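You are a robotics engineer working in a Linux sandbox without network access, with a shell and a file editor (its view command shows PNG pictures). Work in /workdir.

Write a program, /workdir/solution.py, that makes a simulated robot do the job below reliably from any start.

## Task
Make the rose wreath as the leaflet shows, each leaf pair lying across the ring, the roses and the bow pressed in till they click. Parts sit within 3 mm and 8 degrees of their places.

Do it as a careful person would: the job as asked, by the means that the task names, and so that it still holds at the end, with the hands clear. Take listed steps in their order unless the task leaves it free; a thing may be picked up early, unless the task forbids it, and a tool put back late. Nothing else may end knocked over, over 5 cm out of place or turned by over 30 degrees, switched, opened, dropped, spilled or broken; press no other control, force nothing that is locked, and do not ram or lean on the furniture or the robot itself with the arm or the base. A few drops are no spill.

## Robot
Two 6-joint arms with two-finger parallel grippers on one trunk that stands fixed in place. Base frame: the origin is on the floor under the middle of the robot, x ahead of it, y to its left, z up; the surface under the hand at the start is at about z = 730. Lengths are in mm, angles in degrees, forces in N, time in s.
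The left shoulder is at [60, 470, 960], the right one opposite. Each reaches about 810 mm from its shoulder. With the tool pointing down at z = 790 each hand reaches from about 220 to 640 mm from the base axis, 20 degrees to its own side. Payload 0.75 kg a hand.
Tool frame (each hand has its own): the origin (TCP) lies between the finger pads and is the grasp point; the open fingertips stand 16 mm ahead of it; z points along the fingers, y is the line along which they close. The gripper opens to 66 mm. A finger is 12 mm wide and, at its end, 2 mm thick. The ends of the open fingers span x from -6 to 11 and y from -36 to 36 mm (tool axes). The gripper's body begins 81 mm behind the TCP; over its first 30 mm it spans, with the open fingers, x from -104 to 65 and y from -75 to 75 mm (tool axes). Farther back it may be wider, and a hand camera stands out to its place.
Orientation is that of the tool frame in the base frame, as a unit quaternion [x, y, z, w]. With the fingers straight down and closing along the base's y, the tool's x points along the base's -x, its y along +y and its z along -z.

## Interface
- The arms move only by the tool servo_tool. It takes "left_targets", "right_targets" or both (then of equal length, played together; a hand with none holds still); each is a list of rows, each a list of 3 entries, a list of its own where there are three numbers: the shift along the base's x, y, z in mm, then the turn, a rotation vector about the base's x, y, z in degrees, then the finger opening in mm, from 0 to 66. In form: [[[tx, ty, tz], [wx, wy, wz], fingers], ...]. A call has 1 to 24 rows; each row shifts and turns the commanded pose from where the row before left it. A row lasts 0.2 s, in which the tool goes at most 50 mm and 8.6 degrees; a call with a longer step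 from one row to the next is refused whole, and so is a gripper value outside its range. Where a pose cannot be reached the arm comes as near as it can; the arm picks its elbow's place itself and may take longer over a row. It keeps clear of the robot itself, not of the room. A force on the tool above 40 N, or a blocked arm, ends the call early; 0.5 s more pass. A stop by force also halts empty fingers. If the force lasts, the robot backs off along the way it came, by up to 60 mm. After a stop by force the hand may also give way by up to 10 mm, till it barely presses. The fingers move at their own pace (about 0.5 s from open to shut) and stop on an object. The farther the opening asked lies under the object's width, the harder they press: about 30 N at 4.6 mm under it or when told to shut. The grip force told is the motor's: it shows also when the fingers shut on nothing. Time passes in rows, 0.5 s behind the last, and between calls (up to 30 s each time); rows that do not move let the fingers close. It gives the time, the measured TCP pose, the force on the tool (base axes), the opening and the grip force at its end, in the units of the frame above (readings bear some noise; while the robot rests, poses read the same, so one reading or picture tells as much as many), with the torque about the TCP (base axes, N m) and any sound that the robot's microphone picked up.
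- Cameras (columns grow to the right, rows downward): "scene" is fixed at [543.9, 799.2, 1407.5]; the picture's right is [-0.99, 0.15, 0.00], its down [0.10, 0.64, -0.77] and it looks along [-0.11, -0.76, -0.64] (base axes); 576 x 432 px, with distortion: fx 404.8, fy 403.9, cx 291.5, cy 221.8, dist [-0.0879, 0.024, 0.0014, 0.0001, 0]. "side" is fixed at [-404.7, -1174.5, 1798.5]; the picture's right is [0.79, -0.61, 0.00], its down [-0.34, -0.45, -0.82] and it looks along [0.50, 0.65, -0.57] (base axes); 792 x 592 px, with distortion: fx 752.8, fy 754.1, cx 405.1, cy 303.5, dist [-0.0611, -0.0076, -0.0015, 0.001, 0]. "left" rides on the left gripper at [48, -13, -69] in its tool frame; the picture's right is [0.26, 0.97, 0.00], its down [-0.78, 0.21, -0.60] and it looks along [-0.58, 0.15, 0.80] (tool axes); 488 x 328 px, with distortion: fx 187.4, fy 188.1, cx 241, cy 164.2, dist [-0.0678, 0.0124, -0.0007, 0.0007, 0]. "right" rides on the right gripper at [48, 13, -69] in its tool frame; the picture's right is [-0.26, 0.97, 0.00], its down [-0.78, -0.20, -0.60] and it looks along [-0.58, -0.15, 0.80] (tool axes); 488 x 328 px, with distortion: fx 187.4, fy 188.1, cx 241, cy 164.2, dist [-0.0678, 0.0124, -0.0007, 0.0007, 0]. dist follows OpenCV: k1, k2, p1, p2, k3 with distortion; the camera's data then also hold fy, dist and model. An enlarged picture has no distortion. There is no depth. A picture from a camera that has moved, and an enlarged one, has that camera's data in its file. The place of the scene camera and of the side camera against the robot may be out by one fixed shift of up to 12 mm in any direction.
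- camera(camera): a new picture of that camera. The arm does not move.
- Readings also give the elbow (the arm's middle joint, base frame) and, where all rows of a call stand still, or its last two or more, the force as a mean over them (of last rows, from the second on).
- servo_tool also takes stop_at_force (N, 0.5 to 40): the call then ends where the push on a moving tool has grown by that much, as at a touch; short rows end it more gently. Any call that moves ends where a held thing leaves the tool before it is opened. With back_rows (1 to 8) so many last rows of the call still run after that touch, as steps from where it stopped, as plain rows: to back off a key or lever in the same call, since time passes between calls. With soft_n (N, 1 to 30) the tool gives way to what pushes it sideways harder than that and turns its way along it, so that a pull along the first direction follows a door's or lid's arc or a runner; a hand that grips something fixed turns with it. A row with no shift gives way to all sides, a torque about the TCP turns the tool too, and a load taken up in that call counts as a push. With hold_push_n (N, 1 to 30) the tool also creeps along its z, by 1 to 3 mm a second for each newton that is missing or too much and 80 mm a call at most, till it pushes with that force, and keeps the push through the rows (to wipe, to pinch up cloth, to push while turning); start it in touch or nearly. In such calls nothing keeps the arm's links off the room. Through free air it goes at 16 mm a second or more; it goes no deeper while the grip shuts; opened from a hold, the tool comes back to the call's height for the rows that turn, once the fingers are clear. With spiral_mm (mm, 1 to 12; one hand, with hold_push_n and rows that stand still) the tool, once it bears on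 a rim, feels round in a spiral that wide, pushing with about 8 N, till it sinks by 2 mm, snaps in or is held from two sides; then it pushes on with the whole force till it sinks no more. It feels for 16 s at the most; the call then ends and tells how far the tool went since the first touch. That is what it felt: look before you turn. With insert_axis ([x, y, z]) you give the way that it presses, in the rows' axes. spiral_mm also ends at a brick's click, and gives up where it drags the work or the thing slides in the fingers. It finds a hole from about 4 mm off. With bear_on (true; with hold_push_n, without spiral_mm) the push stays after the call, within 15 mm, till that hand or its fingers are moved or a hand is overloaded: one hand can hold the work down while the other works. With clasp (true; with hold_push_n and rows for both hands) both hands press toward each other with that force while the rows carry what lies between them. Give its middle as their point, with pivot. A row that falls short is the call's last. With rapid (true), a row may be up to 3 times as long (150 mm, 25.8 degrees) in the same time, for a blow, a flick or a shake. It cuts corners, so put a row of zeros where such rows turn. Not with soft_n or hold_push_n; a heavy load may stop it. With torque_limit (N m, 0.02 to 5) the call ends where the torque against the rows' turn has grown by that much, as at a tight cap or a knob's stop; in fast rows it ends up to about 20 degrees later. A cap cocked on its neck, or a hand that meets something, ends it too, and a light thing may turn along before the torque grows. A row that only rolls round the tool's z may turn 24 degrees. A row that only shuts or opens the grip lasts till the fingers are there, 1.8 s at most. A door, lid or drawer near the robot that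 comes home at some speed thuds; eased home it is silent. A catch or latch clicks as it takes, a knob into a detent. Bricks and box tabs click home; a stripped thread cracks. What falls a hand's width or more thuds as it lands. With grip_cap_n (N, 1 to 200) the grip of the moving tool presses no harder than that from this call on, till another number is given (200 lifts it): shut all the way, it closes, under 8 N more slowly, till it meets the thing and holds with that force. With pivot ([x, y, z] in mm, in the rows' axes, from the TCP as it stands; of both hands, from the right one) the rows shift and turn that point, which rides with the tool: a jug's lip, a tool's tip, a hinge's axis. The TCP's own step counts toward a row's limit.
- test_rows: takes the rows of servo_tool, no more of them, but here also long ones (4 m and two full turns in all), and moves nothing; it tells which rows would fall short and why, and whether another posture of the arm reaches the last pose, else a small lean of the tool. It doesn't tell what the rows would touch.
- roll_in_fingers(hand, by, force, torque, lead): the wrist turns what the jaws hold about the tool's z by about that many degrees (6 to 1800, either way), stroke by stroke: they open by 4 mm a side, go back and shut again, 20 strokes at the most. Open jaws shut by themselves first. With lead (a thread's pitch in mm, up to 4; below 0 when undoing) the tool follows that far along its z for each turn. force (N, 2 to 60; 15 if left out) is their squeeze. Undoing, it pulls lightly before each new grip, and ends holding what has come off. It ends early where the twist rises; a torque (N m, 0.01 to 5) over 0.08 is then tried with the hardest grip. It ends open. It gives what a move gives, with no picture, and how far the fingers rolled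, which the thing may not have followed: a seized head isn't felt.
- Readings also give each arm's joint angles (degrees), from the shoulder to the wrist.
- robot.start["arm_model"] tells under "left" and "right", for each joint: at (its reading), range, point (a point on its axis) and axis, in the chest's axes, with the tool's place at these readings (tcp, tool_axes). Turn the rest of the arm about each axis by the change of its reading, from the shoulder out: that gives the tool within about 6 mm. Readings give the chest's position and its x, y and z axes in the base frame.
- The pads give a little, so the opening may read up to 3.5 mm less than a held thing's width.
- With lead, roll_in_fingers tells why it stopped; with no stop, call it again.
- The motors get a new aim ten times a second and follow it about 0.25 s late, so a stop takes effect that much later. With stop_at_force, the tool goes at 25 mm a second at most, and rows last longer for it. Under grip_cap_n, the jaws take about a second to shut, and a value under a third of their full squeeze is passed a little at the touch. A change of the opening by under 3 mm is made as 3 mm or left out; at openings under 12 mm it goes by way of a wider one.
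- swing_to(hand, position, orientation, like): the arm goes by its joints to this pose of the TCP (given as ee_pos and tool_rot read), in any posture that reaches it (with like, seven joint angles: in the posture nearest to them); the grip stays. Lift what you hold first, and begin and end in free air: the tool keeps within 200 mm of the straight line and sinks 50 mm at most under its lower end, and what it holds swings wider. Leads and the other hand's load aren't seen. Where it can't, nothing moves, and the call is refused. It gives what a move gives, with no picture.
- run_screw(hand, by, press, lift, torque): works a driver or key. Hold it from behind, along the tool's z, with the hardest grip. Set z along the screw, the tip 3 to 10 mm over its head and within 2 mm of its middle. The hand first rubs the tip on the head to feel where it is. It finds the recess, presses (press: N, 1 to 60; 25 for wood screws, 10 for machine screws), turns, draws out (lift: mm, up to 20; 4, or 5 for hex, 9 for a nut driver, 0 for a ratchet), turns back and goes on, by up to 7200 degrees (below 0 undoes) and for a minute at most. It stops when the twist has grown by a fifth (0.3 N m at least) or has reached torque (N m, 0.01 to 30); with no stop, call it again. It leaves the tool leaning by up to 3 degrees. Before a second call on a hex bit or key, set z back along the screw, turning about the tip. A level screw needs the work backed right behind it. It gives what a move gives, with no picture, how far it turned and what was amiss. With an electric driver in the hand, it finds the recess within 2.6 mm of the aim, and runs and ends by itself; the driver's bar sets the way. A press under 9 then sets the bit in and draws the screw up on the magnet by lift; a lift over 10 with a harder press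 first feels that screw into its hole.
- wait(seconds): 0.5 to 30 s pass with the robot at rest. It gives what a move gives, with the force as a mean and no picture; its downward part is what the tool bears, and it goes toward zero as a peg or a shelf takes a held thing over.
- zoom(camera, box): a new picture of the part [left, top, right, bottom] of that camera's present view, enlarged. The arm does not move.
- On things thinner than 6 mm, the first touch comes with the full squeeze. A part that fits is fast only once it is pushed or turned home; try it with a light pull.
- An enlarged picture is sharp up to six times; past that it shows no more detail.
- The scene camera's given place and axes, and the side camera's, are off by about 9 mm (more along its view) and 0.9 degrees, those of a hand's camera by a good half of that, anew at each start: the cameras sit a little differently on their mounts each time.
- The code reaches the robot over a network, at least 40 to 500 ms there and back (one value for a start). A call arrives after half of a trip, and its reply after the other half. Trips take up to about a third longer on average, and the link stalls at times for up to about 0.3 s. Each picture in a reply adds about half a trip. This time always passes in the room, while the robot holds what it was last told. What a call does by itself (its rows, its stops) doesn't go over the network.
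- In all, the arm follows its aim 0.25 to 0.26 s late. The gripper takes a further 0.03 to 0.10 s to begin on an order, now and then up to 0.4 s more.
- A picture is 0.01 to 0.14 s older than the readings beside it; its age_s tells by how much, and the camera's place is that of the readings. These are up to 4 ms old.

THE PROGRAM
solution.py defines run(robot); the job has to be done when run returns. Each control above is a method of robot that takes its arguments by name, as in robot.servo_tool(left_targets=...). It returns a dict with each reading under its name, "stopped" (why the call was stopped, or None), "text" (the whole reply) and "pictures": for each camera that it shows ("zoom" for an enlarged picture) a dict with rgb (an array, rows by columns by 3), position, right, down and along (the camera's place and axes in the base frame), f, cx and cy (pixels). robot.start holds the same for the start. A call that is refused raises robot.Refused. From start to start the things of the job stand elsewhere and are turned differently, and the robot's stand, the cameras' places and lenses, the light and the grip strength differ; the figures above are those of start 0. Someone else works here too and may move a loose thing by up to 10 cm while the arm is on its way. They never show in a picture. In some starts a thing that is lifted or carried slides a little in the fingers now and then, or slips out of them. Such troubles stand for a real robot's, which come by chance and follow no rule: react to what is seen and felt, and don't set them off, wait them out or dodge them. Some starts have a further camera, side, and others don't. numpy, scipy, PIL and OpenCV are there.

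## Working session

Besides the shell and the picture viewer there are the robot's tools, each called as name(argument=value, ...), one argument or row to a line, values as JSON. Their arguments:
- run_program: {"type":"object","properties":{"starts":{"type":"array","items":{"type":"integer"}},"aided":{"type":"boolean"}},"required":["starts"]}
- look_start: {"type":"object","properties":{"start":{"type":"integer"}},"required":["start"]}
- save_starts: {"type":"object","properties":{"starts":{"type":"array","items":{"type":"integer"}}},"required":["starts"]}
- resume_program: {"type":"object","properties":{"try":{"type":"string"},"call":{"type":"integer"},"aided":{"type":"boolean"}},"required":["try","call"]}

Start 0 reads:
time_s: 0.0
left_ee_pos: [322.9, 145.3, 1051.9]
left_tool_rot: [0.001, 1.0, 0.009, -0.007]
left_ft_force: [-0.4, 0.4, -0.3]
left_wrist_torque: [0.0, -0.02, -0.02]
left_grip_width: 66.0
left_gripper_force: 0.0
left_joint angles: [51.0, 12.4, 0.0, 75.4, 0.1, 93.4, 50.8]
left_elbow: [137.1, 374.8, 1240.0]
right_ee_pos: [276.2, -84.6, 1054.8]
right_tool_rot: [-0.003, 1.0, -0.009, -0.005]
right_ft_force: [0.0, 0.3, 0.3]
right_wrist_torque: [-0.03, -0.03, -0.05]
right_grip_width: 66.0
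right_gripper_force: 0.0
right_joint angles: [60.7, 17.5, 0.0, 67.4, 0.1, 96.3, 60.2]
right_elbow: [132.0, -342.0, 1227.9]
chest position: [-0.0, 0.1, 960.0]
chest axes: [[1.0, 0.0004, 0.0], [-0.0004, 1.0, 0.0], [0.0, 0.0, 1.0]]
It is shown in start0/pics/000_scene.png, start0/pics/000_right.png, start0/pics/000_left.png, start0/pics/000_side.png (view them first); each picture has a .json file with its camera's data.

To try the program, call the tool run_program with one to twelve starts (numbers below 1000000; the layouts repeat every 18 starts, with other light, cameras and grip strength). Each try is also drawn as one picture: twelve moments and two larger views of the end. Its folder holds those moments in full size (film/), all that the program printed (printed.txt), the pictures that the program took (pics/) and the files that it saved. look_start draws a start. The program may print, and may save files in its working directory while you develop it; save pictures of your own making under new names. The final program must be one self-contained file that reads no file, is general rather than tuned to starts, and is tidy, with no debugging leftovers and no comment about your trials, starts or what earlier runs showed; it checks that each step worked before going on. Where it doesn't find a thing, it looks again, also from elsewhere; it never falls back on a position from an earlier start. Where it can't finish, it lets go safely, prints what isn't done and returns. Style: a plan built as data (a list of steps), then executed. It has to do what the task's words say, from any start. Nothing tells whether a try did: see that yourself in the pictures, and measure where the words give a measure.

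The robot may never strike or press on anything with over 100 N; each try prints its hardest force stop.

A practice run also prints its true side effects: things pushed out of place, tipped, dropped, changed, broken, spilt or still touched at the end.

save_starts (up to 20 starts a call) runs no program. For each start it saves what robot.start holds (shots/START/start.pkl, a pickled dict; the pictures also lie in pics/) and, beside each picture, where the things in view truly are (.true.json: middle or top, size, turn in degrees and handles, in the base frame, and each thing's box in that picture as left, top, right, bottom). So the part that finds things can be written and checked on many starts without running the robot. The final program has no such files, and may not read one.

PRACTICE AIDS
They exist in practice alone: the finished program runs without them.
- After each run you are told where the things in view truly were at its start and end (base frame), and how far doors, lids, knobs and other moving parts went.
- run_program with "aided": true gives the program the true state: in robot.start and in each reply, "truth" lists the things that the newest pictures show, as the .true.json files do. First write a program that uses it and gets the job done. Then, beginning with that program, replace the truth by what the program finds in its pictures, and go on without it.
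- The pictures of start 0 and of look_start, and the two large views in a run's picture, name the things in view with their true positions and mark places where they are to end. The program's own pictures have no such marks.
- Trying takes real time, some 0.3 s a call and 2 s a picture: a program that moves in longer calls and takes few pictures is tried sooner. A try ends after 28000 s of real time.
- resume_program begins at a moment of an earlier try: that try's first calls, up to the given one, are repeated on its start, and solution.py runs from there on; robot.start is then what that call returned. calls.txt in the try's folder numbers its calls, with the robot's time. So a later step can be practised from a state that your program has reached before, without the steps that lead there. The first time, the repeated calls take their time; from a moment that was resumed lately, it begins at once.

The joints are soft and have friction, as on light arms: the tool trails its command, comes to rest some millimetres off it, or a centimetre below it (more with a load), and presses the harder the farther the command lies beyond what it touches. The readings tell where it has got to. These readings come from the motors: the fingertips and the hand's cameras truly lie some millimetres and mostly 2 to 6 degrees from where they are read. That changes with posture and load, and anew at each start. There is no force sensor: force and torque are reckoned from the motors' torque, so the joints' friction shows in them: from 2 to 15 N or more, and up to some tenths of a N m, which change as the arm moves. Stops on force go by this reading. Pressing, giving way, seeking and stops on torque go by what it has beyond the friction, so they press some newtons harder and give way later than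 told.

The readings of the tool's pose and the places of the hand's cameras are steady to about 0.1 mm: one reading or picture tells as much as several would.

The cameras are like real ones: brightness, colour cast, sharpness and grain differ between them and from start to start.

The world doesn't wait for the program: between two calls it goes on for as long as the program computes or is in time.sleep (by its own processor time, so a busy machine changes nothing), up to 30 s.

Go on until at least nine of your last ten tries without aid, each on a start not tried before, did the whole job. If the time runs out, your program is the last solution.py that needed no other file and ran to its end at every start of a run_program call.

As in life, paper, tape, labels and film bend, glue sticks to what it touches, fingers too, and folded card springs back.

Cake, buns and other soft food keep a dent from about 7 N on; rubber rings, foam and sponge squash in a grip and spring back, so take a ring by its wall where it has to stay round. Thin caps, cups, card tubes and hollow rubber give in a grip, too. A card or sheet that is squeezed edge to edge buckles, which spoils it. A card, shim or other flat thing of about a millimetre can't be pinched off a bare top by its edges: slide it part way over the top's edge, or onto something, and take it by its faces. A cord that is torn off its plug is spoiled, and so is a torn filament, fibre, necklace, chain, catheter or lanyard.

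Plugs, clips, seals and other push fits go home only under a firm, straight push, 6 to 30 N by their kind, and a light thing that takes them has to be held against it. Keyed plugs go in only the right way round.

```bash
cd /workdir; ls -laR . | head -60; cat start0/pics/*.json; nproc; python3 -V; pip list 2>/dev/null
```

```text
.:
total 16
drwxr-xr-x  4 agent agent 4096 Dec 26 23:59 .
drwxr-xr-x 22 root  root  4096 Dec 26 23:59 ..
drwxr-xr-x  2 agent agent 4096 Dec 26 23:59 pics
drwxr-xr-x  3 agent agent 4096 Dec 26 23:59 start0

./pics:
total 8
drwxr-xr-x 2 agent agent 4096 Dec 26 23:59 .
drwxr-xr-x 4 agent agent 4096 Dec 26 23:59 ..

./start0:
total 12
drwxr-xr-x 3 agent agent 4096 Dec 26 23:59 .
drwxr-xr-x 4 agent agent 4096 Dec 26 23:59 ..
drwxr-xr-x 2 agent agent 4096 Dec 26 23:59 pics

./start0/pics:
total 1504
drwxr-xr-x 2 agent agent   4096 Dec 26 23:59 .
drwxr-xr-x 3 agent agent   4096 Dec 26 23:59 ..
-rw-r--r-- 1 agent agent    274 Jan  1  1970 000_left.json
-rw-r--r-- 1 agent agent 262834 Jan  1  1970 000_left.png
-rw-r--r-- 1 agent agent    276 Jan  1  1970 000_right.json
-rw-r--r-- 1 agent agent 254277 Jan  1  1970 000_right.png
-rw-r--r-- 1 agent agent    272 Jan  1  1970 000_scene.json
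-rw-r--r-- 1 agent agent 379896 Jan  1  1970 000_scene.png
-rw-r--r-- 1 agent agent    278 Jan  1  1970 000_side.json
-rw-r--r-- 1 agent agent 606294 Jan  1  1970 000_side.png
{"position": [275.7, 131.4, 1123.2], "right": [-0.2542, 0.9669, 0.0202], "down": [0.7848, 0.194, 0.5885], "along": [0.5651, 0.1655, -0.8082], "f": 187.4, "cx": 241.0, "cy": 164.2, "fy": 188.1, "dist": [-0.0678, 0.0124, -0.0007, 0.0007, 0], "model": "radial", "age_s": 0.041}{"position": [228.3, -71.5, 1125.1], "right": [0.2477, 0.9686, -0.0198], "down": [0.7841, -0.1885, 0.5914], "along": [0.5691, -0.1621, -0.8062], "f": 187.4, "cx": 241.0, "cy": 164.2, "fy": 188.1, "dist": [-0.0678, 0.0124, -0.0007, 0.0007, 0], "model": "radial", "age_s": 0.05}{"position": [543.9, 799.2, 1407.5], "right": [-0.989, 0.1482, 0.0], "down": [0.0952, 0.6351, -0.7665], "along": [-0.1136, -0.7581, -0.6422], "f": 404.8, "cx": 291.5, "cy": 221.8, "fy": 403.9, "dist": [-0.0879, 0.024, 0.0014, 0.0001, 0], "model": "radial", "age_s": 0.045}{"position": [-404.7, -1174.5, 1798.5], "right": [0.7945, -0.6072, 0.0], "down": [-0.3447, -0.4511, -0.8232], "along": [0.4999, 0.6541, -0.5677], "f": 752.8, "cx": 405.1, "cy": 303.5, "fy": 754.1, "dist": [-0.0611, -0.0076, -0.0015, 0.001, 0], "model": "radial", "age_s": 0.021}2
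Python 3.13.15
```

View /workdir/start0/pics/000_scene.png

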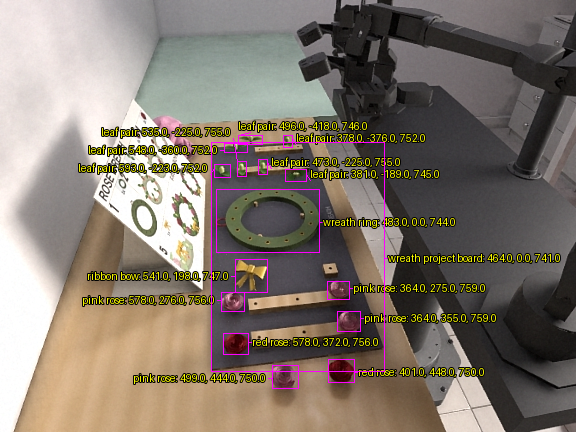

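View /workdir/start0/pics/000_side.png

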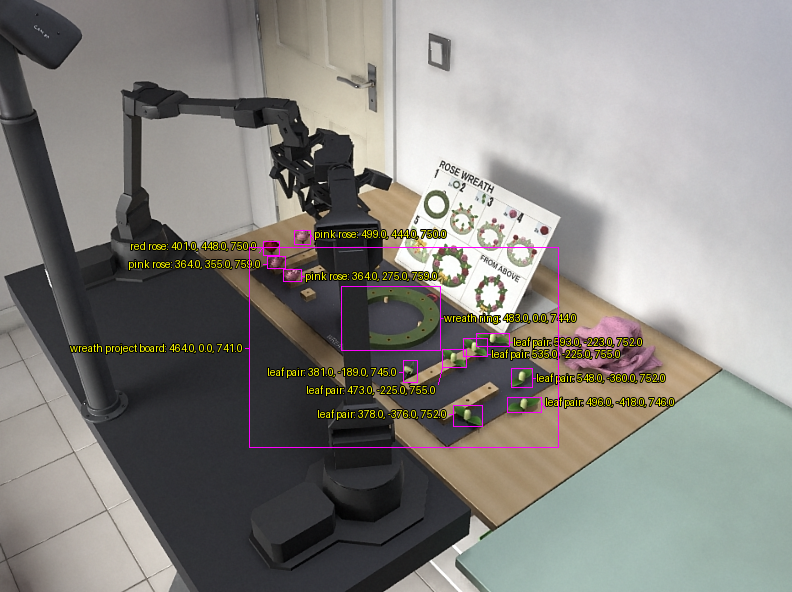

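View /workdir/start0/pics/000_left.png

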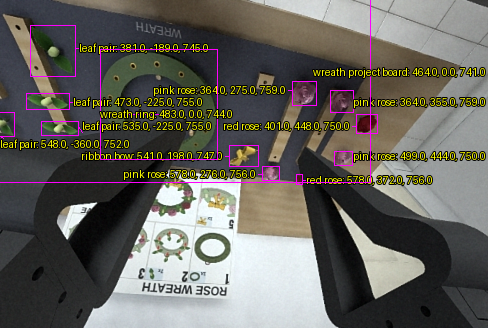

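View /workdir/start0/pics/000_right.png

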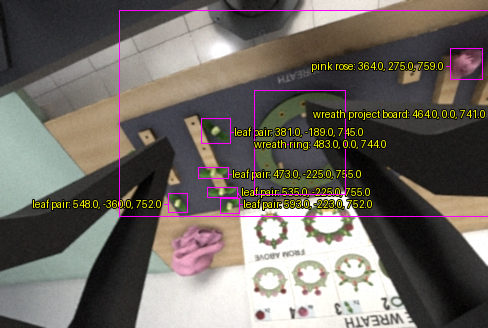

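save_starts(
  starts=[0,1,2,3,4,5,6,7,8,9,10,11,12,13,14,15,16,17],
)

```text
shots/0: start.pkl, pics/000_scene.true.json, pics/000_right.true.json, pics/000_left.true.json, pics/000_side.true.json
shots/1: start.pkl, pics/000_scene.true.json, pics/000_right.true.json, pics/000_left.true.json, pics/000_side.true.json
shots/2: start.pkl, pics/000_scene.true.json, pics/000_right.true.json, pics/000_left.true.json, pics/000_side.true.json
shots/3: start.pkl, pics/000_scene.true.json, pics/000_right.true.json, pics/000_left.true.json, pics/000_side.true.json
shots/4: start.pkl, pics/000_scene.true.json, pics/000_right.true.json, pics/000_left.true.json, pics/000_side.true.json
shots/5: start.pkl, pics/000_scene.true.json, pics/000_right.true.json, pics/000_left.true.json, pics/000_side.true.json
shots/6: start.pkl, pics/000_scene.true.json, pics/000_right.true.json, pics/000_left.true.json, pics/000_side.true.json
shots/7: start.pkl, pics/000_scene.true.json, pics/000_right.true.json, pics/000_left.true.json, pics/000_side.true.json
shots/8: start.pkl, pics/000_scene.true.json, pics/000_right.true.json, pics/000_left.true.json, pics/000_side.true.json
shots/9: start.pkl, pics/000_scene.true.json, pics/000_right.true.json, pics/000_left.true.json, pics/000_side.true.json
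shots/10: start.pkl, pics/000_scene.true.json, pics/000_right.true.json, pics/000_left.true.json, pics/000_side.true.json
shots/11: start.pkl, pics/000_scene.true.json, pics/000_right.true.json, pics/000_left.true.json, pics/000_side.true.json
shots/12: start.pkl, pics/000_scene.true.json, pics/000_right.true.json, pics/000_left.true.json, pics/000_side.true.json
shots/13: start.pkl, pics/000_scene.true.json, pics/000_right.true.json, pics/000_left.true.json, pics/000_side.true.json
shots/14: start.pkl, pics/000_scene.true.json, pics/000_right.true.json, pics/000_left.true.json, pics/000_side.true.json
shots/15: start.pkl, pics/000_scene.true.json, pics/000_right.true.json, pics/000_left.true.json, pics/000_side.true.json
shots/16: start.pkl, pics/000_scene.true.json, pics/000_right.true.json, pics/000_left.true.json, pics/000_side.true.json
shots/17: start.pkl, pics/000_scene.true.json, pics/000_right.true.json, pics/000_left.true.json, pics/000_side.true.json
```

```bash
cd /workdir; cat > solution.py <<'E'
import numpy as np, pickle
def run(robot):
    s=robot.start
    for k,v in s.items():
        if k!='pictures': print(k, repr(v)[:3000])
    print([m for m in dir(robot) if not m.startswith('_')])
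    for cam,boxes in (('side',[[390,150,570,340],[400,160,490,250],[470,180,565,270],[395,215,480,300],[455,245,545,335],[340,280,450,360],[440,330,550,430]]),('scene',[[90,95,210,295],[210,180,325,260],[215,255,365,395],[210,130,310,190]])):
        for b in boxes:
            r=robot.zoom(camera=cam,box=b)
            print(r['text'], {k:(v.shape if hasattr(v,'shape') else v) for k,v in r['pictures']['zoom'].items()})
E
```

```text
(no output)
```

run_program(
  starts=[0],
  aided=true,
)

```text
start 0: the program ran to its end; ended at 1 s after 11 calls; force stops 0; side effects: none; picture: runs/002_start0/film.png
truly, at the start (base frame, mm): leaf pair middle [381.0, -189.0, 745.0], turned 33.0 degrees; leaf pair middle [593.0, -223.0, 752.0], turned 122.0 degrees; leaf pair middle [473.0, -225.0, 755.0], turned -90.0 degrees; leaf pair middle [535.0, -225.0, 755.0], turned -90.0 degrees; leaf pair middle [378.0, -376.0, 752.0], turned 96.0 degrees; leaf pair middle [496.0, -418.0, 746.0], turned -13.0 degrees; leaf pair middle [548.0, -360.0, 752.0], turned 12.0 degrees; ribbon bow middle [541.0, 198.0, 747.0], turned 152.0 degrees; pink rose middle [364.0, 355.0, 759.0], turned -90.0 degrees; red rose middle [578.0, 372.0, 756.0], turned -16.0 degrees; pink rose middle [499.0, 444.0, 750.0], turned -116.0 degrees; pink rose middle [364.0, 275.0, 759.0], turned -90.0 degrees; red rose middle [401.0, 448.0, 750.0], turned 36.0 degrees; pink rose middle [578.0, 276.0, 756.0], turned 130.0 degrees; wreath ring middle [483.0, 0.0, 744.0], turned -90.0 degrees; wreath project board middle [464.0, 0.0, 741.0], turned -90.0 degrees
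truly, at the end (base frame, mm): leaf pair middle [381.0, -189.0, 745.0], turned 33.0 degrees; leaf pair middle [593.0, -223.0, 752.0], turned 122.0 degrees; leaf pair middle [473.0, -225.0, 755.0], turned -90.0 degrees; leaf pair middle [535.0, -225.0, 755.0], turned -90.0 degrees; leaf pair middle [378.0, -376.0, 752.0], turned 96.0 degrees; leaf pair middle [496.0, -418.0, 746.0], turned -13.0 degrees; leaf pair middle [548.0, -360.0, 752.0], turned 12.0 degrees; ribbon bow middle [541.0, 198.0, 747.0], turned 152.0 degrees; pink rose middle [364.0, 355.0, 759.0], turned -90.0 degrees; red rose middle [578.0, 372.0, 756.0], turned -16.0 degrees; pink rose middle [499.0, 444.0, 750.0], turned -116.0 degrees; pink rose middle [364.0, 275.0, 759.0], turned -90.0 degrees; red rose middle [401.0, 448.0, 750.0], turned 36.0 degrees; pink rose middle [578.0, 276.0, 756.0], turned 130.0 degrees; wreath ring middle [483.0, 0.0, 744.0], turned -90.0 degrees; wreath project board middle [464.0, 0.0, 741.0], turned -90.0 degrees
5, -168.0, 285.9], [278.3, -81.1, 294.8], [277.1, -83.0, 190.1]], 'axis': [[0.0, 0.0, 1.0], [-0.872, 0.4895, 0.0], [0.0, 0.0, 0.0], [-0.872, 0.4895, 0.0], [0.4876, 0.8686, 0.0888], [-0.8721, 0.4894, 0.0012], [-0.0113, -0.0177, -0.9998]], 'slides': [False, False, False, False, False, False, False], 'tcp': [276.1, -84.7, 95.1], 'tool_axes': [[-0.9999, -0.0075, 0.0106], [-0.0077, 0.9998, -0.0176], [-0.0105, -0.0177, -0.9998]]}}
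['Refused', 'start']
3.09 times; it has an f, cx and cy of its own {'position': (3,), 'right': (3,), 'down': (3,), 'along': (3,), 'f': 2323.5, 'cx': 163.8, 'cy': 474.6, 'age_s': 0.024, 'rgb': (588, 792, 3)}
6.52 times; it has an f, cx and cy of its own {'position': (3,), 'right': (3,), 'down': (3,), 'along': (3,), 'f': 4907.3, 'cx': 135.5, 'cy': 935.5, 'age_s': 0.047, 'rgb': (588, 792, 3)}
6.51 times; it has an f, cx and cy of its own {'position': (3,), 'right': (3,), 'down': (3,), 'along': (3,), 'f': 4902.7, 'cx': -337.9, 'cy': 805.3, 'age_s': 0.037, 'rgb': (588, 792, 3)}
6.92 times; it has an f, cx and cy of its own {'position': (3,), 'right': (3,), 'down': (3,), 'along': (3,), 'f': 5211.6, 'cx': 171.4, 'cy': 611.6, 'age_s': 0.027, 'rgb': (588, 792, 3)}
6.52 times; it has an f, cx and cy of its own {'position': (3,), 'right': (3,), 'down': (3,), 'along': (3,), 'f': 4911.9, 'cx': -224.1, 'cy': 381.4, 'age_s': 0.026, 'rgb': (588, 792, 3)}
7.19 times; it has an f, cx and cy of its own {'position': (3,), 'right': (3,), 'down': (3,), 'along': (3,), 'f': 5415.8, 'cx': 468.9, 'cy': 174.9, 'age_s': 0.049, 'rgb': (588, 792, 3)}
5.85 times; it has an f, cx and cy of its own {'position': (3,), 'right': (3,), 'down': (3,), 'along': (3,), 'f': 4405.4, 'cx': -131.8, 'cy': -155.1, 'age_s': 0.039, 'rgb': (588, 792, 3)}
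2.11 times; it has an f, cx and cy of its own {'position': (3,), 'right': (3,), 'down': (3,), 'along': (3,), 'f': 854.3, 'cx': 593.5, 'cy': 276.9, 'age_s': 0.043, 'rgb': (435, 576, 3)}
4.99 times; it has an f, cx and cy of its own {'position': (3,), 'right': (3,), 'down': (3,), 'along': (3,), 'f': 2020.1, 'cx': 408.4, 'cy': 226.9, 'age_s': 0.023, 'rgb': (435, 576, 3)}
3.04 times; it has an f, cx and cy of its own {'position': (3,), 'right': (3,), 'down': (3,), 'along': (3,), 'f': 1229.4, 'cx': 292.7, 'cy': -101.2, 'age_s': 0.036, 'rgb': (435, 576, 3)}
5.71 times; it has an f, cx and cy of its own {'position': (3,), 'right': (3,), 'down': (3,), 'along': (3,), 'f': 2313.4, 'cx': 469.7, 'cy': 574.1, 'age_s': 0.049, 'rgb': (435, 576, 3)}
```

```bash
cd /workdir; ls -R runs/002_start0; cat runs/002_start0/printed.txt | cut -c1-3500; cat runs/002_start0/calls.txt; cat shots/0/pics/000_scene.true.json
```

```text
runs/002_start0:
calls.txt
film
film.png
pics
printed.txt
solution.py

runs/002_start0/film:
00_0s.png
01_0s.png
02_0s.png
03_0s.png
04_0s.png
05_0s.png
06_1s.png
07_1s.png
08_1s.png
09_1s.png
10_1s.png
11_1s.png

runs/002_start0/pics:
000_left.json
000_left.png
000_right.json
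000_right.png
000_scene.json
000_scene.png
000_side.json
000_side.png
001_zoom.json
001_zoom.png
002_zoom.json
002_zoom.png
003_zoom.json
003_zoom.png
004_zoom.json
004_zoom.png
005_zoom.json
005_zoom.png
006_zoom.json
006_zoom.png
007_zoom.json
007_zoom.png
008_zoom.json
008_zoom.png
009_zoom.json
009_zoom.png
010_zoom.json
010_zoom.png
011_zoom.json
011_zoom.png
stopped None
text 'time_s: 0.0\nleft_ee_pos: [322.9, 145.3, 1051.9]\nleft_tool_rot: [0.001, 1.0, 0.009, -0.007]\nleft_ft_force: [-0.4, 0.4, -0.3]\nleft_wrist_torque: [0.0, -0.02, -0.02]\nleft_grip_width: 66.0\nleft_gripper_force: 0.0\nleft_joint angles: [51.0, 12.4, 0.0, 75.4, 0.1, 93.4, 50.8]\nleft_elbow: [137.1, 374.8, 1240.0]\nright_ee_pos: [276.2, -84.6, 1054.8]\nright_tool_rot: [-0.003, 1.0, -0.009, -0.005]\nright_ft_force: [0.0, 0.3, 0.3]\nright_wrist_torque: [-0.03, -0.03, -0.05]\nright_grip_width: 66.0\nright_gripper_force: 0.0\nright_joint angles: [60.7, 17.5, 0.0, 67.4, 0.1, 96.3, 60.2]\nright_elbow: [132.0, -342.0, 1227.9]\nchest position: [-0.0, 0.1, 960.0]\nchest axes: [[1.0, 0.0004, 0.0], [-0.0004, 1.0, 0.0], [0.0, 0.0, 1.0]]'
time_s 0.0
left_ee_pos [322.9, 145.3, 1051.9]
left_tool_rot [0.001, 1.0, 0.009, -0.007]
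left_ft_force [-0.4, 0.4, -0.3]
left_wrist_torque [0.0, -0.02, -0.02]
left_grip_width 66.0
left_gripper_force 0.0
left_joint angles [51.0, 12.4, 0.0, 75.4, 0.1, 93.4, 50.8]
left_elbow [137.1, 374.8, 1240.0]
right_ee_pos [276.2, -84.6, 1054.8]
right_tool_rot [-0.003, 1.0, -0.009, -0.005]
right_ft_force [0.0, 0.3, 0.3]
right_wrist_torque [-0.03, -0.03, -0.05]
right_grip_width 66.0
right_gripper_force 0.0
right_joint angles [60.7, 17.5, 0.0, 67.4, 0.1, 96.3, 60.2]
right_elbow [132.0, -342.0, 1227.9]
chest position [-0.0, 0.1, 960.0]
chest axes [[1.0, 0.0004, 0.0], [-0.0004, 1.0, 0.0], [0.0, 0.0, 1.0]]
truth [{'name': 'leaf pair', 'centre': [381.0, -189.0, 745.0], 'size': [80.0, 23.0, 33.0], 'yaw': 33.0, 'tilt': 65, 'foot_top_z': [727.0, 762.0]}, {'name': 'leaf pair', 'centre': [593.0, -223.0, 752.0], 'size': [80.0, 23.0, 33.0], 'yaw': 122.0, 'tilt': 0, 'foot_top_z': [736.0, 769.0]}, {'name': 'leaf pair', 'centre': [473.0, -225.0, 755.0], 'size': [80.0, 23.0, 33.0], 'yaw': -90.0, 'tilt': 0, 'foot_top_z': [739.0, 772.0]}, {'name': 'leaf pair', 'centre': [535.0, -225.0, 755.0], 'size': [80.0, 23.0, 33.0], 'yaw': -90.0, 'tilt': 0, 'foot_top_z': [739.0, 772.0]}, {'name': 'leaf pair', 'centre': [378.0, -376.0, 752.0], 'size': [80.0, 23.0, 33.0], 'yaw': 96.0, 'tilt': 0, 'foot_top_z': [736.0, 769.0]}, {'name': 'leaf pair', 'centre': [496.0, -418.0, 746.0], 'size': [80.0, 23.0, 33.0], 'yaw': -13.0, 'tilt': 0, 'foot_top_z': [730.0, 763.0]}, {'name': 'leaf pair', 'centre': [548.0, -360.0, 752.0], 'size': [80.0, 23.0, 33.0], 'yaw': 12.0, 'tilt': 0, 'foot_top_z': [736.0, 769.0]}, {'name': 'ribbon bow', 'centre': [541.0, 198.0, 747.0], 'size': [65.0, 56.0, 35.0], 'yaw': 152.0, 'tilt': 22, 'foot_top_z': [721.0, 774.0]}, {'name': 'pink rose', 'centre': [364.0, 355.0, 759.0], 'size': [44.0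, 44.0, 39.0], 'yaw': -90.0, 'tilt': 0, 'foot_top_z': [739.0, 778.0]}, {'name': 'red rose', 'centre': [578.0, 372.0, 756.0], 'size': [44.0, 44.0, 39.0], 'yaw': -16.0, 'tilt': 0, 'foot_top_z': [736.0, 775.0]}, {'name': 'pink rose', 'centre': [499.0, 444.0, 750.0], 'size': [44.0, 44.0, 39.0], 'yaw': -116.0, 'tilt': 0, 'foot_top_z': [730.0, 769.0]}, {'name': 'pink rose', 'centre': [364.0, 275.0, 759.0], 'size': [44.0, 44.0, 39.0], 'yaw': -90.0, 'tilt': 0, 'foot_top_z': [739.0, 778.0]}, {'name': 'red rose', 'centre': [401.0, 448.0, 750.0], 'size': [44.0, 44.0, 39.0], 'yaw': 36.0, 'tilt': 0, 'foot_top_z': [730.0, 769.0]}, {'name': 'pink rose', 'centre': [578.0, 276.0, 756.0], 'size': [44.0, 44.0, 39.0], 'yaw': 130.0, 'tilt': 0, 'foot_top_z': [736.0, 775.0]}, {'name': 'wreath ring', 'centre': [483.0, 0.0, 744.0], 'size': [236.0, 263.0, 16.0], 'yaw': -90.0, 'tilt': 0, 'foot_top_z': [736.0, 752.0]}, {'name': 'wreath project board', 'centre': [464.0, 0.0, 741.0], 'size': [800.0, 320.0, 22.0], 'yaw': -90.0, 'tilt': 0, 'foot_top_z': [730.0, 752.0]}]
arm_model {'left': {'at': [50.97, 12.41, 0.0, 75.43, 0.06, 93.45, 50.79], 'range': [[-175.0, 175.0], [-104.0, 70.0], [0.0, 0.0], [2.0, 178.0], [-175.0, 175.0], [-105.0, 126.0], [-175.0, 175.0]], 'point': [[60.0, 470.0, -48.0], [60.0, 470.0, 0.0], [60.0, 470.0, 0.0], [137.2, 374.7, 280.2], [263.1, 219.5, 287.7], [326.0, 141.8, 291.5], [324.4, 143.6, 186.8]], 'axis': [[0.0, 0.0, -1.0], [0.7768, 0.6297, 0.0], [0.0, 0.0, 0.0], [0.7768, 0.6297, 0.0], [-0.6293, 0.7763, -0.0377], [0.7769, 0.6297, -0.0011], [0.0149, -0.0167, 0.9997]], 'slides': [False, False, False, False, False, False, False], 'tcp': [323.1, 145.2, 91.8], 'tool_axes': [[-0.9999, 0.0023, 0.0142], [0.0025, 0.9999, 0.0167], [-0.0141, 0.0167, -0.9998]]}, 'right': {'at': [60.69, 17.53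, 0.0, 67.38, 0.07, 96.3, 60.22], 'range': [[-175.0, 175.0], [-104.0, 70.0], [0.0, 0.0], [2.0, 178.0], [-175.0, 175.0], [-105.0, 126.0], [-175.0, 175.0]], 'point': [[60.0, -470.0, -48.1], [60.0, -470.0, 0.0], [60.0, -470.0, 0.0], [132.0, -341.7, 268.1], [229.5, -168.0, 285.9], [278.3, -81.1, 294.8], [277.1, -83.0, 190.1]], 'axis': [[0.0, 0.0, 1.0], [-0.872, 0.4895, 0.0], [0.0, 0.0, 0.0], [-0.872, 0.4895, 0.0], [0.4876, 0.8686, 0.0888], [-0.8721, 0.4894, 0.0012], [-0.0113, -0.0177, -0.9998]], 'slides': [False, False, False, False, False, False, False], 'tcp': [276.1, -84.7, 95.1], 'tool_axes': [[-0.9999, -0.0075, 0.0106], [-0.0077, 0.9998, -0.0176], [-0.0105, -0.0177, -0.9998]]}}
['Refused', 'start']
3.09 times; it has an f, cx and cy of its own {'position': (3,), 'right': (3,), 'down': (3,), 'along': (3,), 'f': 2323.5, 'cx': 163.8, 'cy': 474.6, 'age_s': 0.024, 'rgb': (588, 792, 3)}
6.52 times; it has an f, cx and cy of its own {'position': (3,), 'right': (3,), 'down': (3,), 'along': (3,), 'f': 4907.3, 'cx': 135.5, 'cy': 935.5, 'age_s': 0.047, 'rgb': (588, 792, 3)}
6.51 times; it has an f, cx and cy of its own {'position': (3,), 'right': (3,), 'down': (3,), 'along': (3,), 'f': 4902.7, 'cx': -337.9, 'cy': 805.3, 'age_s': 0.037, 'rgb': (588, 792, 3)}
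6.92 times; it has an f, cx and cy of its own {'position': (3,), 'right': (3,), 'down': (3,), 'along': (3,), 'f': 5211.6, 'cx': 171.4, 'cy': 611.6, 'age_s': 0.027, 'rgb': (588, 792, 3)}
6.52 times; it has an f, cx and cy of its own {'position': (3,), 'right': (3,), 'down': (3,), 'along': (3,), 'f': 4911.9, 'cx': -224.1, 'cy': 381.4, 'age_s': 0.026, 'rgb': (588, 792, 3)}
7.19 times; it has an f, cx and cy of its own {'position': (3,), 'right': (3,), 'down': (3,), 'along': (3,), 'f': 5415.8, 'cx': 468.9, 'cy': 174.9, 'age_s': 0.049, 'rgb': (588, 792, 3)}
5.85 times; it has an f, cx and cy of its own {'position': (3,), 'right': (3,), 'down': (3,), 'along': (3,), 'f': 4405.4, 'cx': -131.8, 'cy': -155.1, 'age_s': 0.039, 'rgb': (588, 792, 3)}
2.11 times; it has an f, cx and cy of its own {'position': (3,), 'right': (3,), 'down': (3,), 'along': (3,), 'f': 854.3, 'cx': 593.5, 'cy': 276.9, 'age_s': 0.043, 'rgb': (435, 576, 3)}
4.99 times; it has an f, cx and cy of its own {'position': (3,), 'right': (3,), 'down': (3,), 'along': (3,), 'f': 2020.1, 'cx': 408.4, 'cy': 226.9, 'age_s': 0.023, 'rgb': (435, 576, 3)}
3.04 times; it has an f, cx and cy of its own {'position': (3,), 'right': (3,), 'down': (3,), 'along': (3,), 'f': 1229.4, 'cx': 292.7, 'cy': -101.2, 'age_s': 0.036, 'rgb': (435, 576, 3)}
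5.71 times; it has an f, cx and cy of its own {'position': (3,), 'right': (3,), 'down': (3,), 'along': (3,), 'f': 2313.4, 'cx': 469.7, 'cy': 574.1, 'age_s': 0.049, 'rgb': (435, 576, 3)}
1 0.1 s zoom
2 0.2 s zoom
3 0.2 s zoom
4 0.3 s zoom
5 0.4 s zoom
6 0.5 s zoom
7 0.6 s zoom
8 0.7 s zoom
9 0.8 s zoom
10 0.9 s zoom
11 0.9 s zoom
{"time_s": 0.0, "things": [{"name": "leaf pair", "centre": [381.0, -189.0, 745.0], "size": [80.0, 23.0, 33.0], "yaw": 33.0, "tilt": 65, "foot_top_z": [727.0, 762.0], "box": [285, 169, 306, 181]}, {"name": "leaf pair", "centre": [593.0, -223.0, 752.0], "size": [80.0, 23.0, 33.0], "yaw": 122.0, "tilt": 0, "foot_top_z": [736.0, 769.0], "box": [214, 164, 230, 177]}, {"name": "leaf pair", "centre": [473.0, -225.0, 755.0], "size": [80.0, 23.0, 33.0], "yaw": -90.0, "tilt": 0, "foot_top_z": [739.0, 772.0], "box": [258, 159, 267, 174]}, {"name": "leaf pair", "centre": [535.0, -225.0, 755.0], "size": [80.0, 23.0, 33.0], "yaw": -90.0, "tilt": 0, "foot_top_z": [739.0, 772.0], "box": [237, 161, 246, 176]}, {"name": "leaf pair", "centre": [378.0, -376.0, 752.0], "size": [80.0, 23.0, 33.0], "yaw": 96.0, "tilt": 0, "foot_top_z": [736.0, 769.0], "box": [283, 135, 292, 147]}, {"name": "leaf pair", "centre": [496.0, -418.0, 746.0], "size": [80.0, 23.0, 33.0], "yaw": -13.0, "tilt": 0, "foot_top_z": [730.0, 763.0], "box": [238, 135, 262, 144]}, {"name": "leaf pair", "centre": [548.0, -360.0, 752.0], "size": [80.0, 23.0, 33.0], "yaw": 12.0, "tilt": 0, "foot_top_z": [736.0, 769.0], "box": [224, 143, 247, 152]}, {"name": "ribbon bow", "centre": [541.0, 198.0, 747.0], "size": [65.0, 56.0, 35.0], "yaw": 152.0, "tilt": 22, "foot_top_z": [721.0, 774.0], "box": [235, 259, 267, 292]}, {"name": "pink rose", "centre": [364.0, 355.0, 759.0], "size": [44.0, 44.0, 39.0], "yaw": -90.0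, "tilt": 0, "foot_top_z": [739.0, 778.0], "box": [337, 311, 360, 331]}, {"name": "red rose", "centre": [578.0, 372.0, 756.0], "size": [44.0, 44.0, 39.0], "yaw": -16.0, "tilt": 0, "foot_top_z": [736.0, 775.0], "box": [223, 333, 248, 354]}, {"name": "pink rose", "centre": [499.0, 444.0, 750.0], "size": [44.0, 44.0, 39.0], "yaw": -116.0, "tilt": 0, "foot_top_z": [730.0, 769.0], "box": [272, 365, 298, 388]}, {"name": "pink rose", "centre": [364.0, 275.0, 759.0], "size": [44.0, 44.0, 39.0], "yaw": -90.0, "tilt": 0, "foot_top_z": [739.0, 778.0], "box": [327, 281, 349, 299]}, {"name": "red rose", "centre": [401.0, 448.0, 750.0], "size": [44.0, 44.0, 39.0], "yaw": 36.0, "tilt": 0, "foot_top_z": [730.0, 769.0], "box": [328, 359, 354, 382]}, {"name": "pink rose", "centre": [578.0, 276.0, 756.0], "size": [44.0, 44.0, 39.0], "yaw": 130.0, "tilt": 0, "foot_top_z": [736.0, 775.0], "box": [221, 292, 244, 311]}, {"name": "wreath ring", "centre": [483.0, 0.0, 744.0], "size": [236.0, 263.0, 16.0], "yaw": -90.0, "tilt": 0, "foot_top_z": [736.0, 752.0], "box": [216, 189, 319, 252]}, {"name": "wreath project board", "centre": [464.0, 0.0, 741.0], "size": [800.0, 320.0, 22.0], "yaw": -90.0, "tilt": 0, "foot_top_z": [730.0, 752.0], "box": [211, 142, 384, 371]}]}
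```

View /workdir/runs/002_start0/film.png

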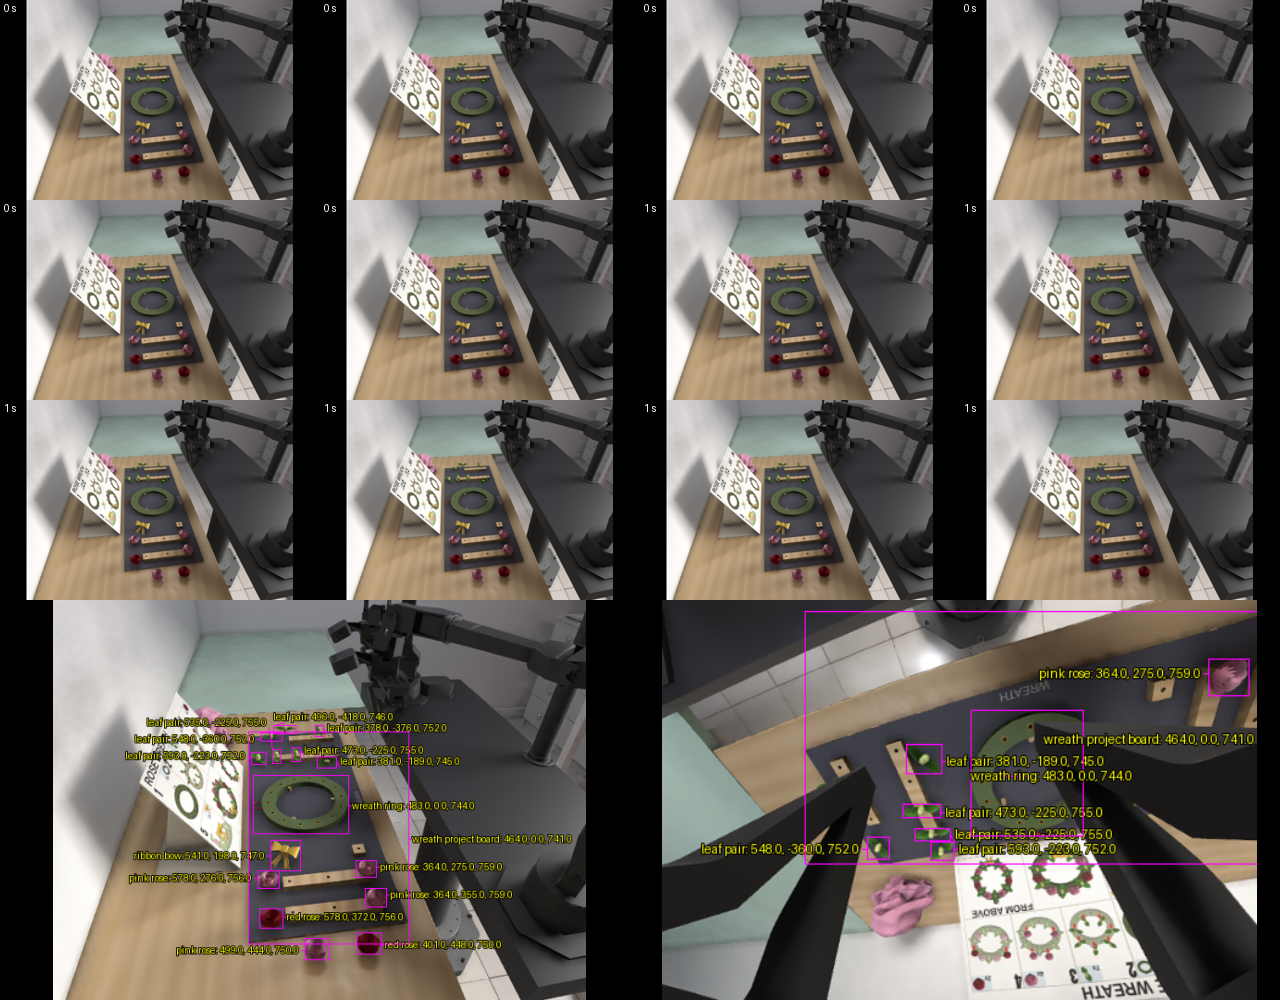

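View /workdir/runs/002_start0/pics/001_zoom.png

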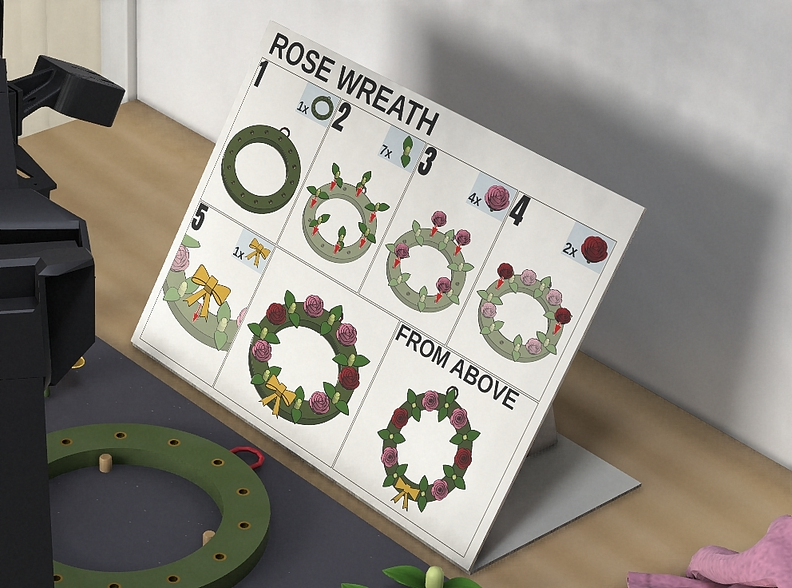

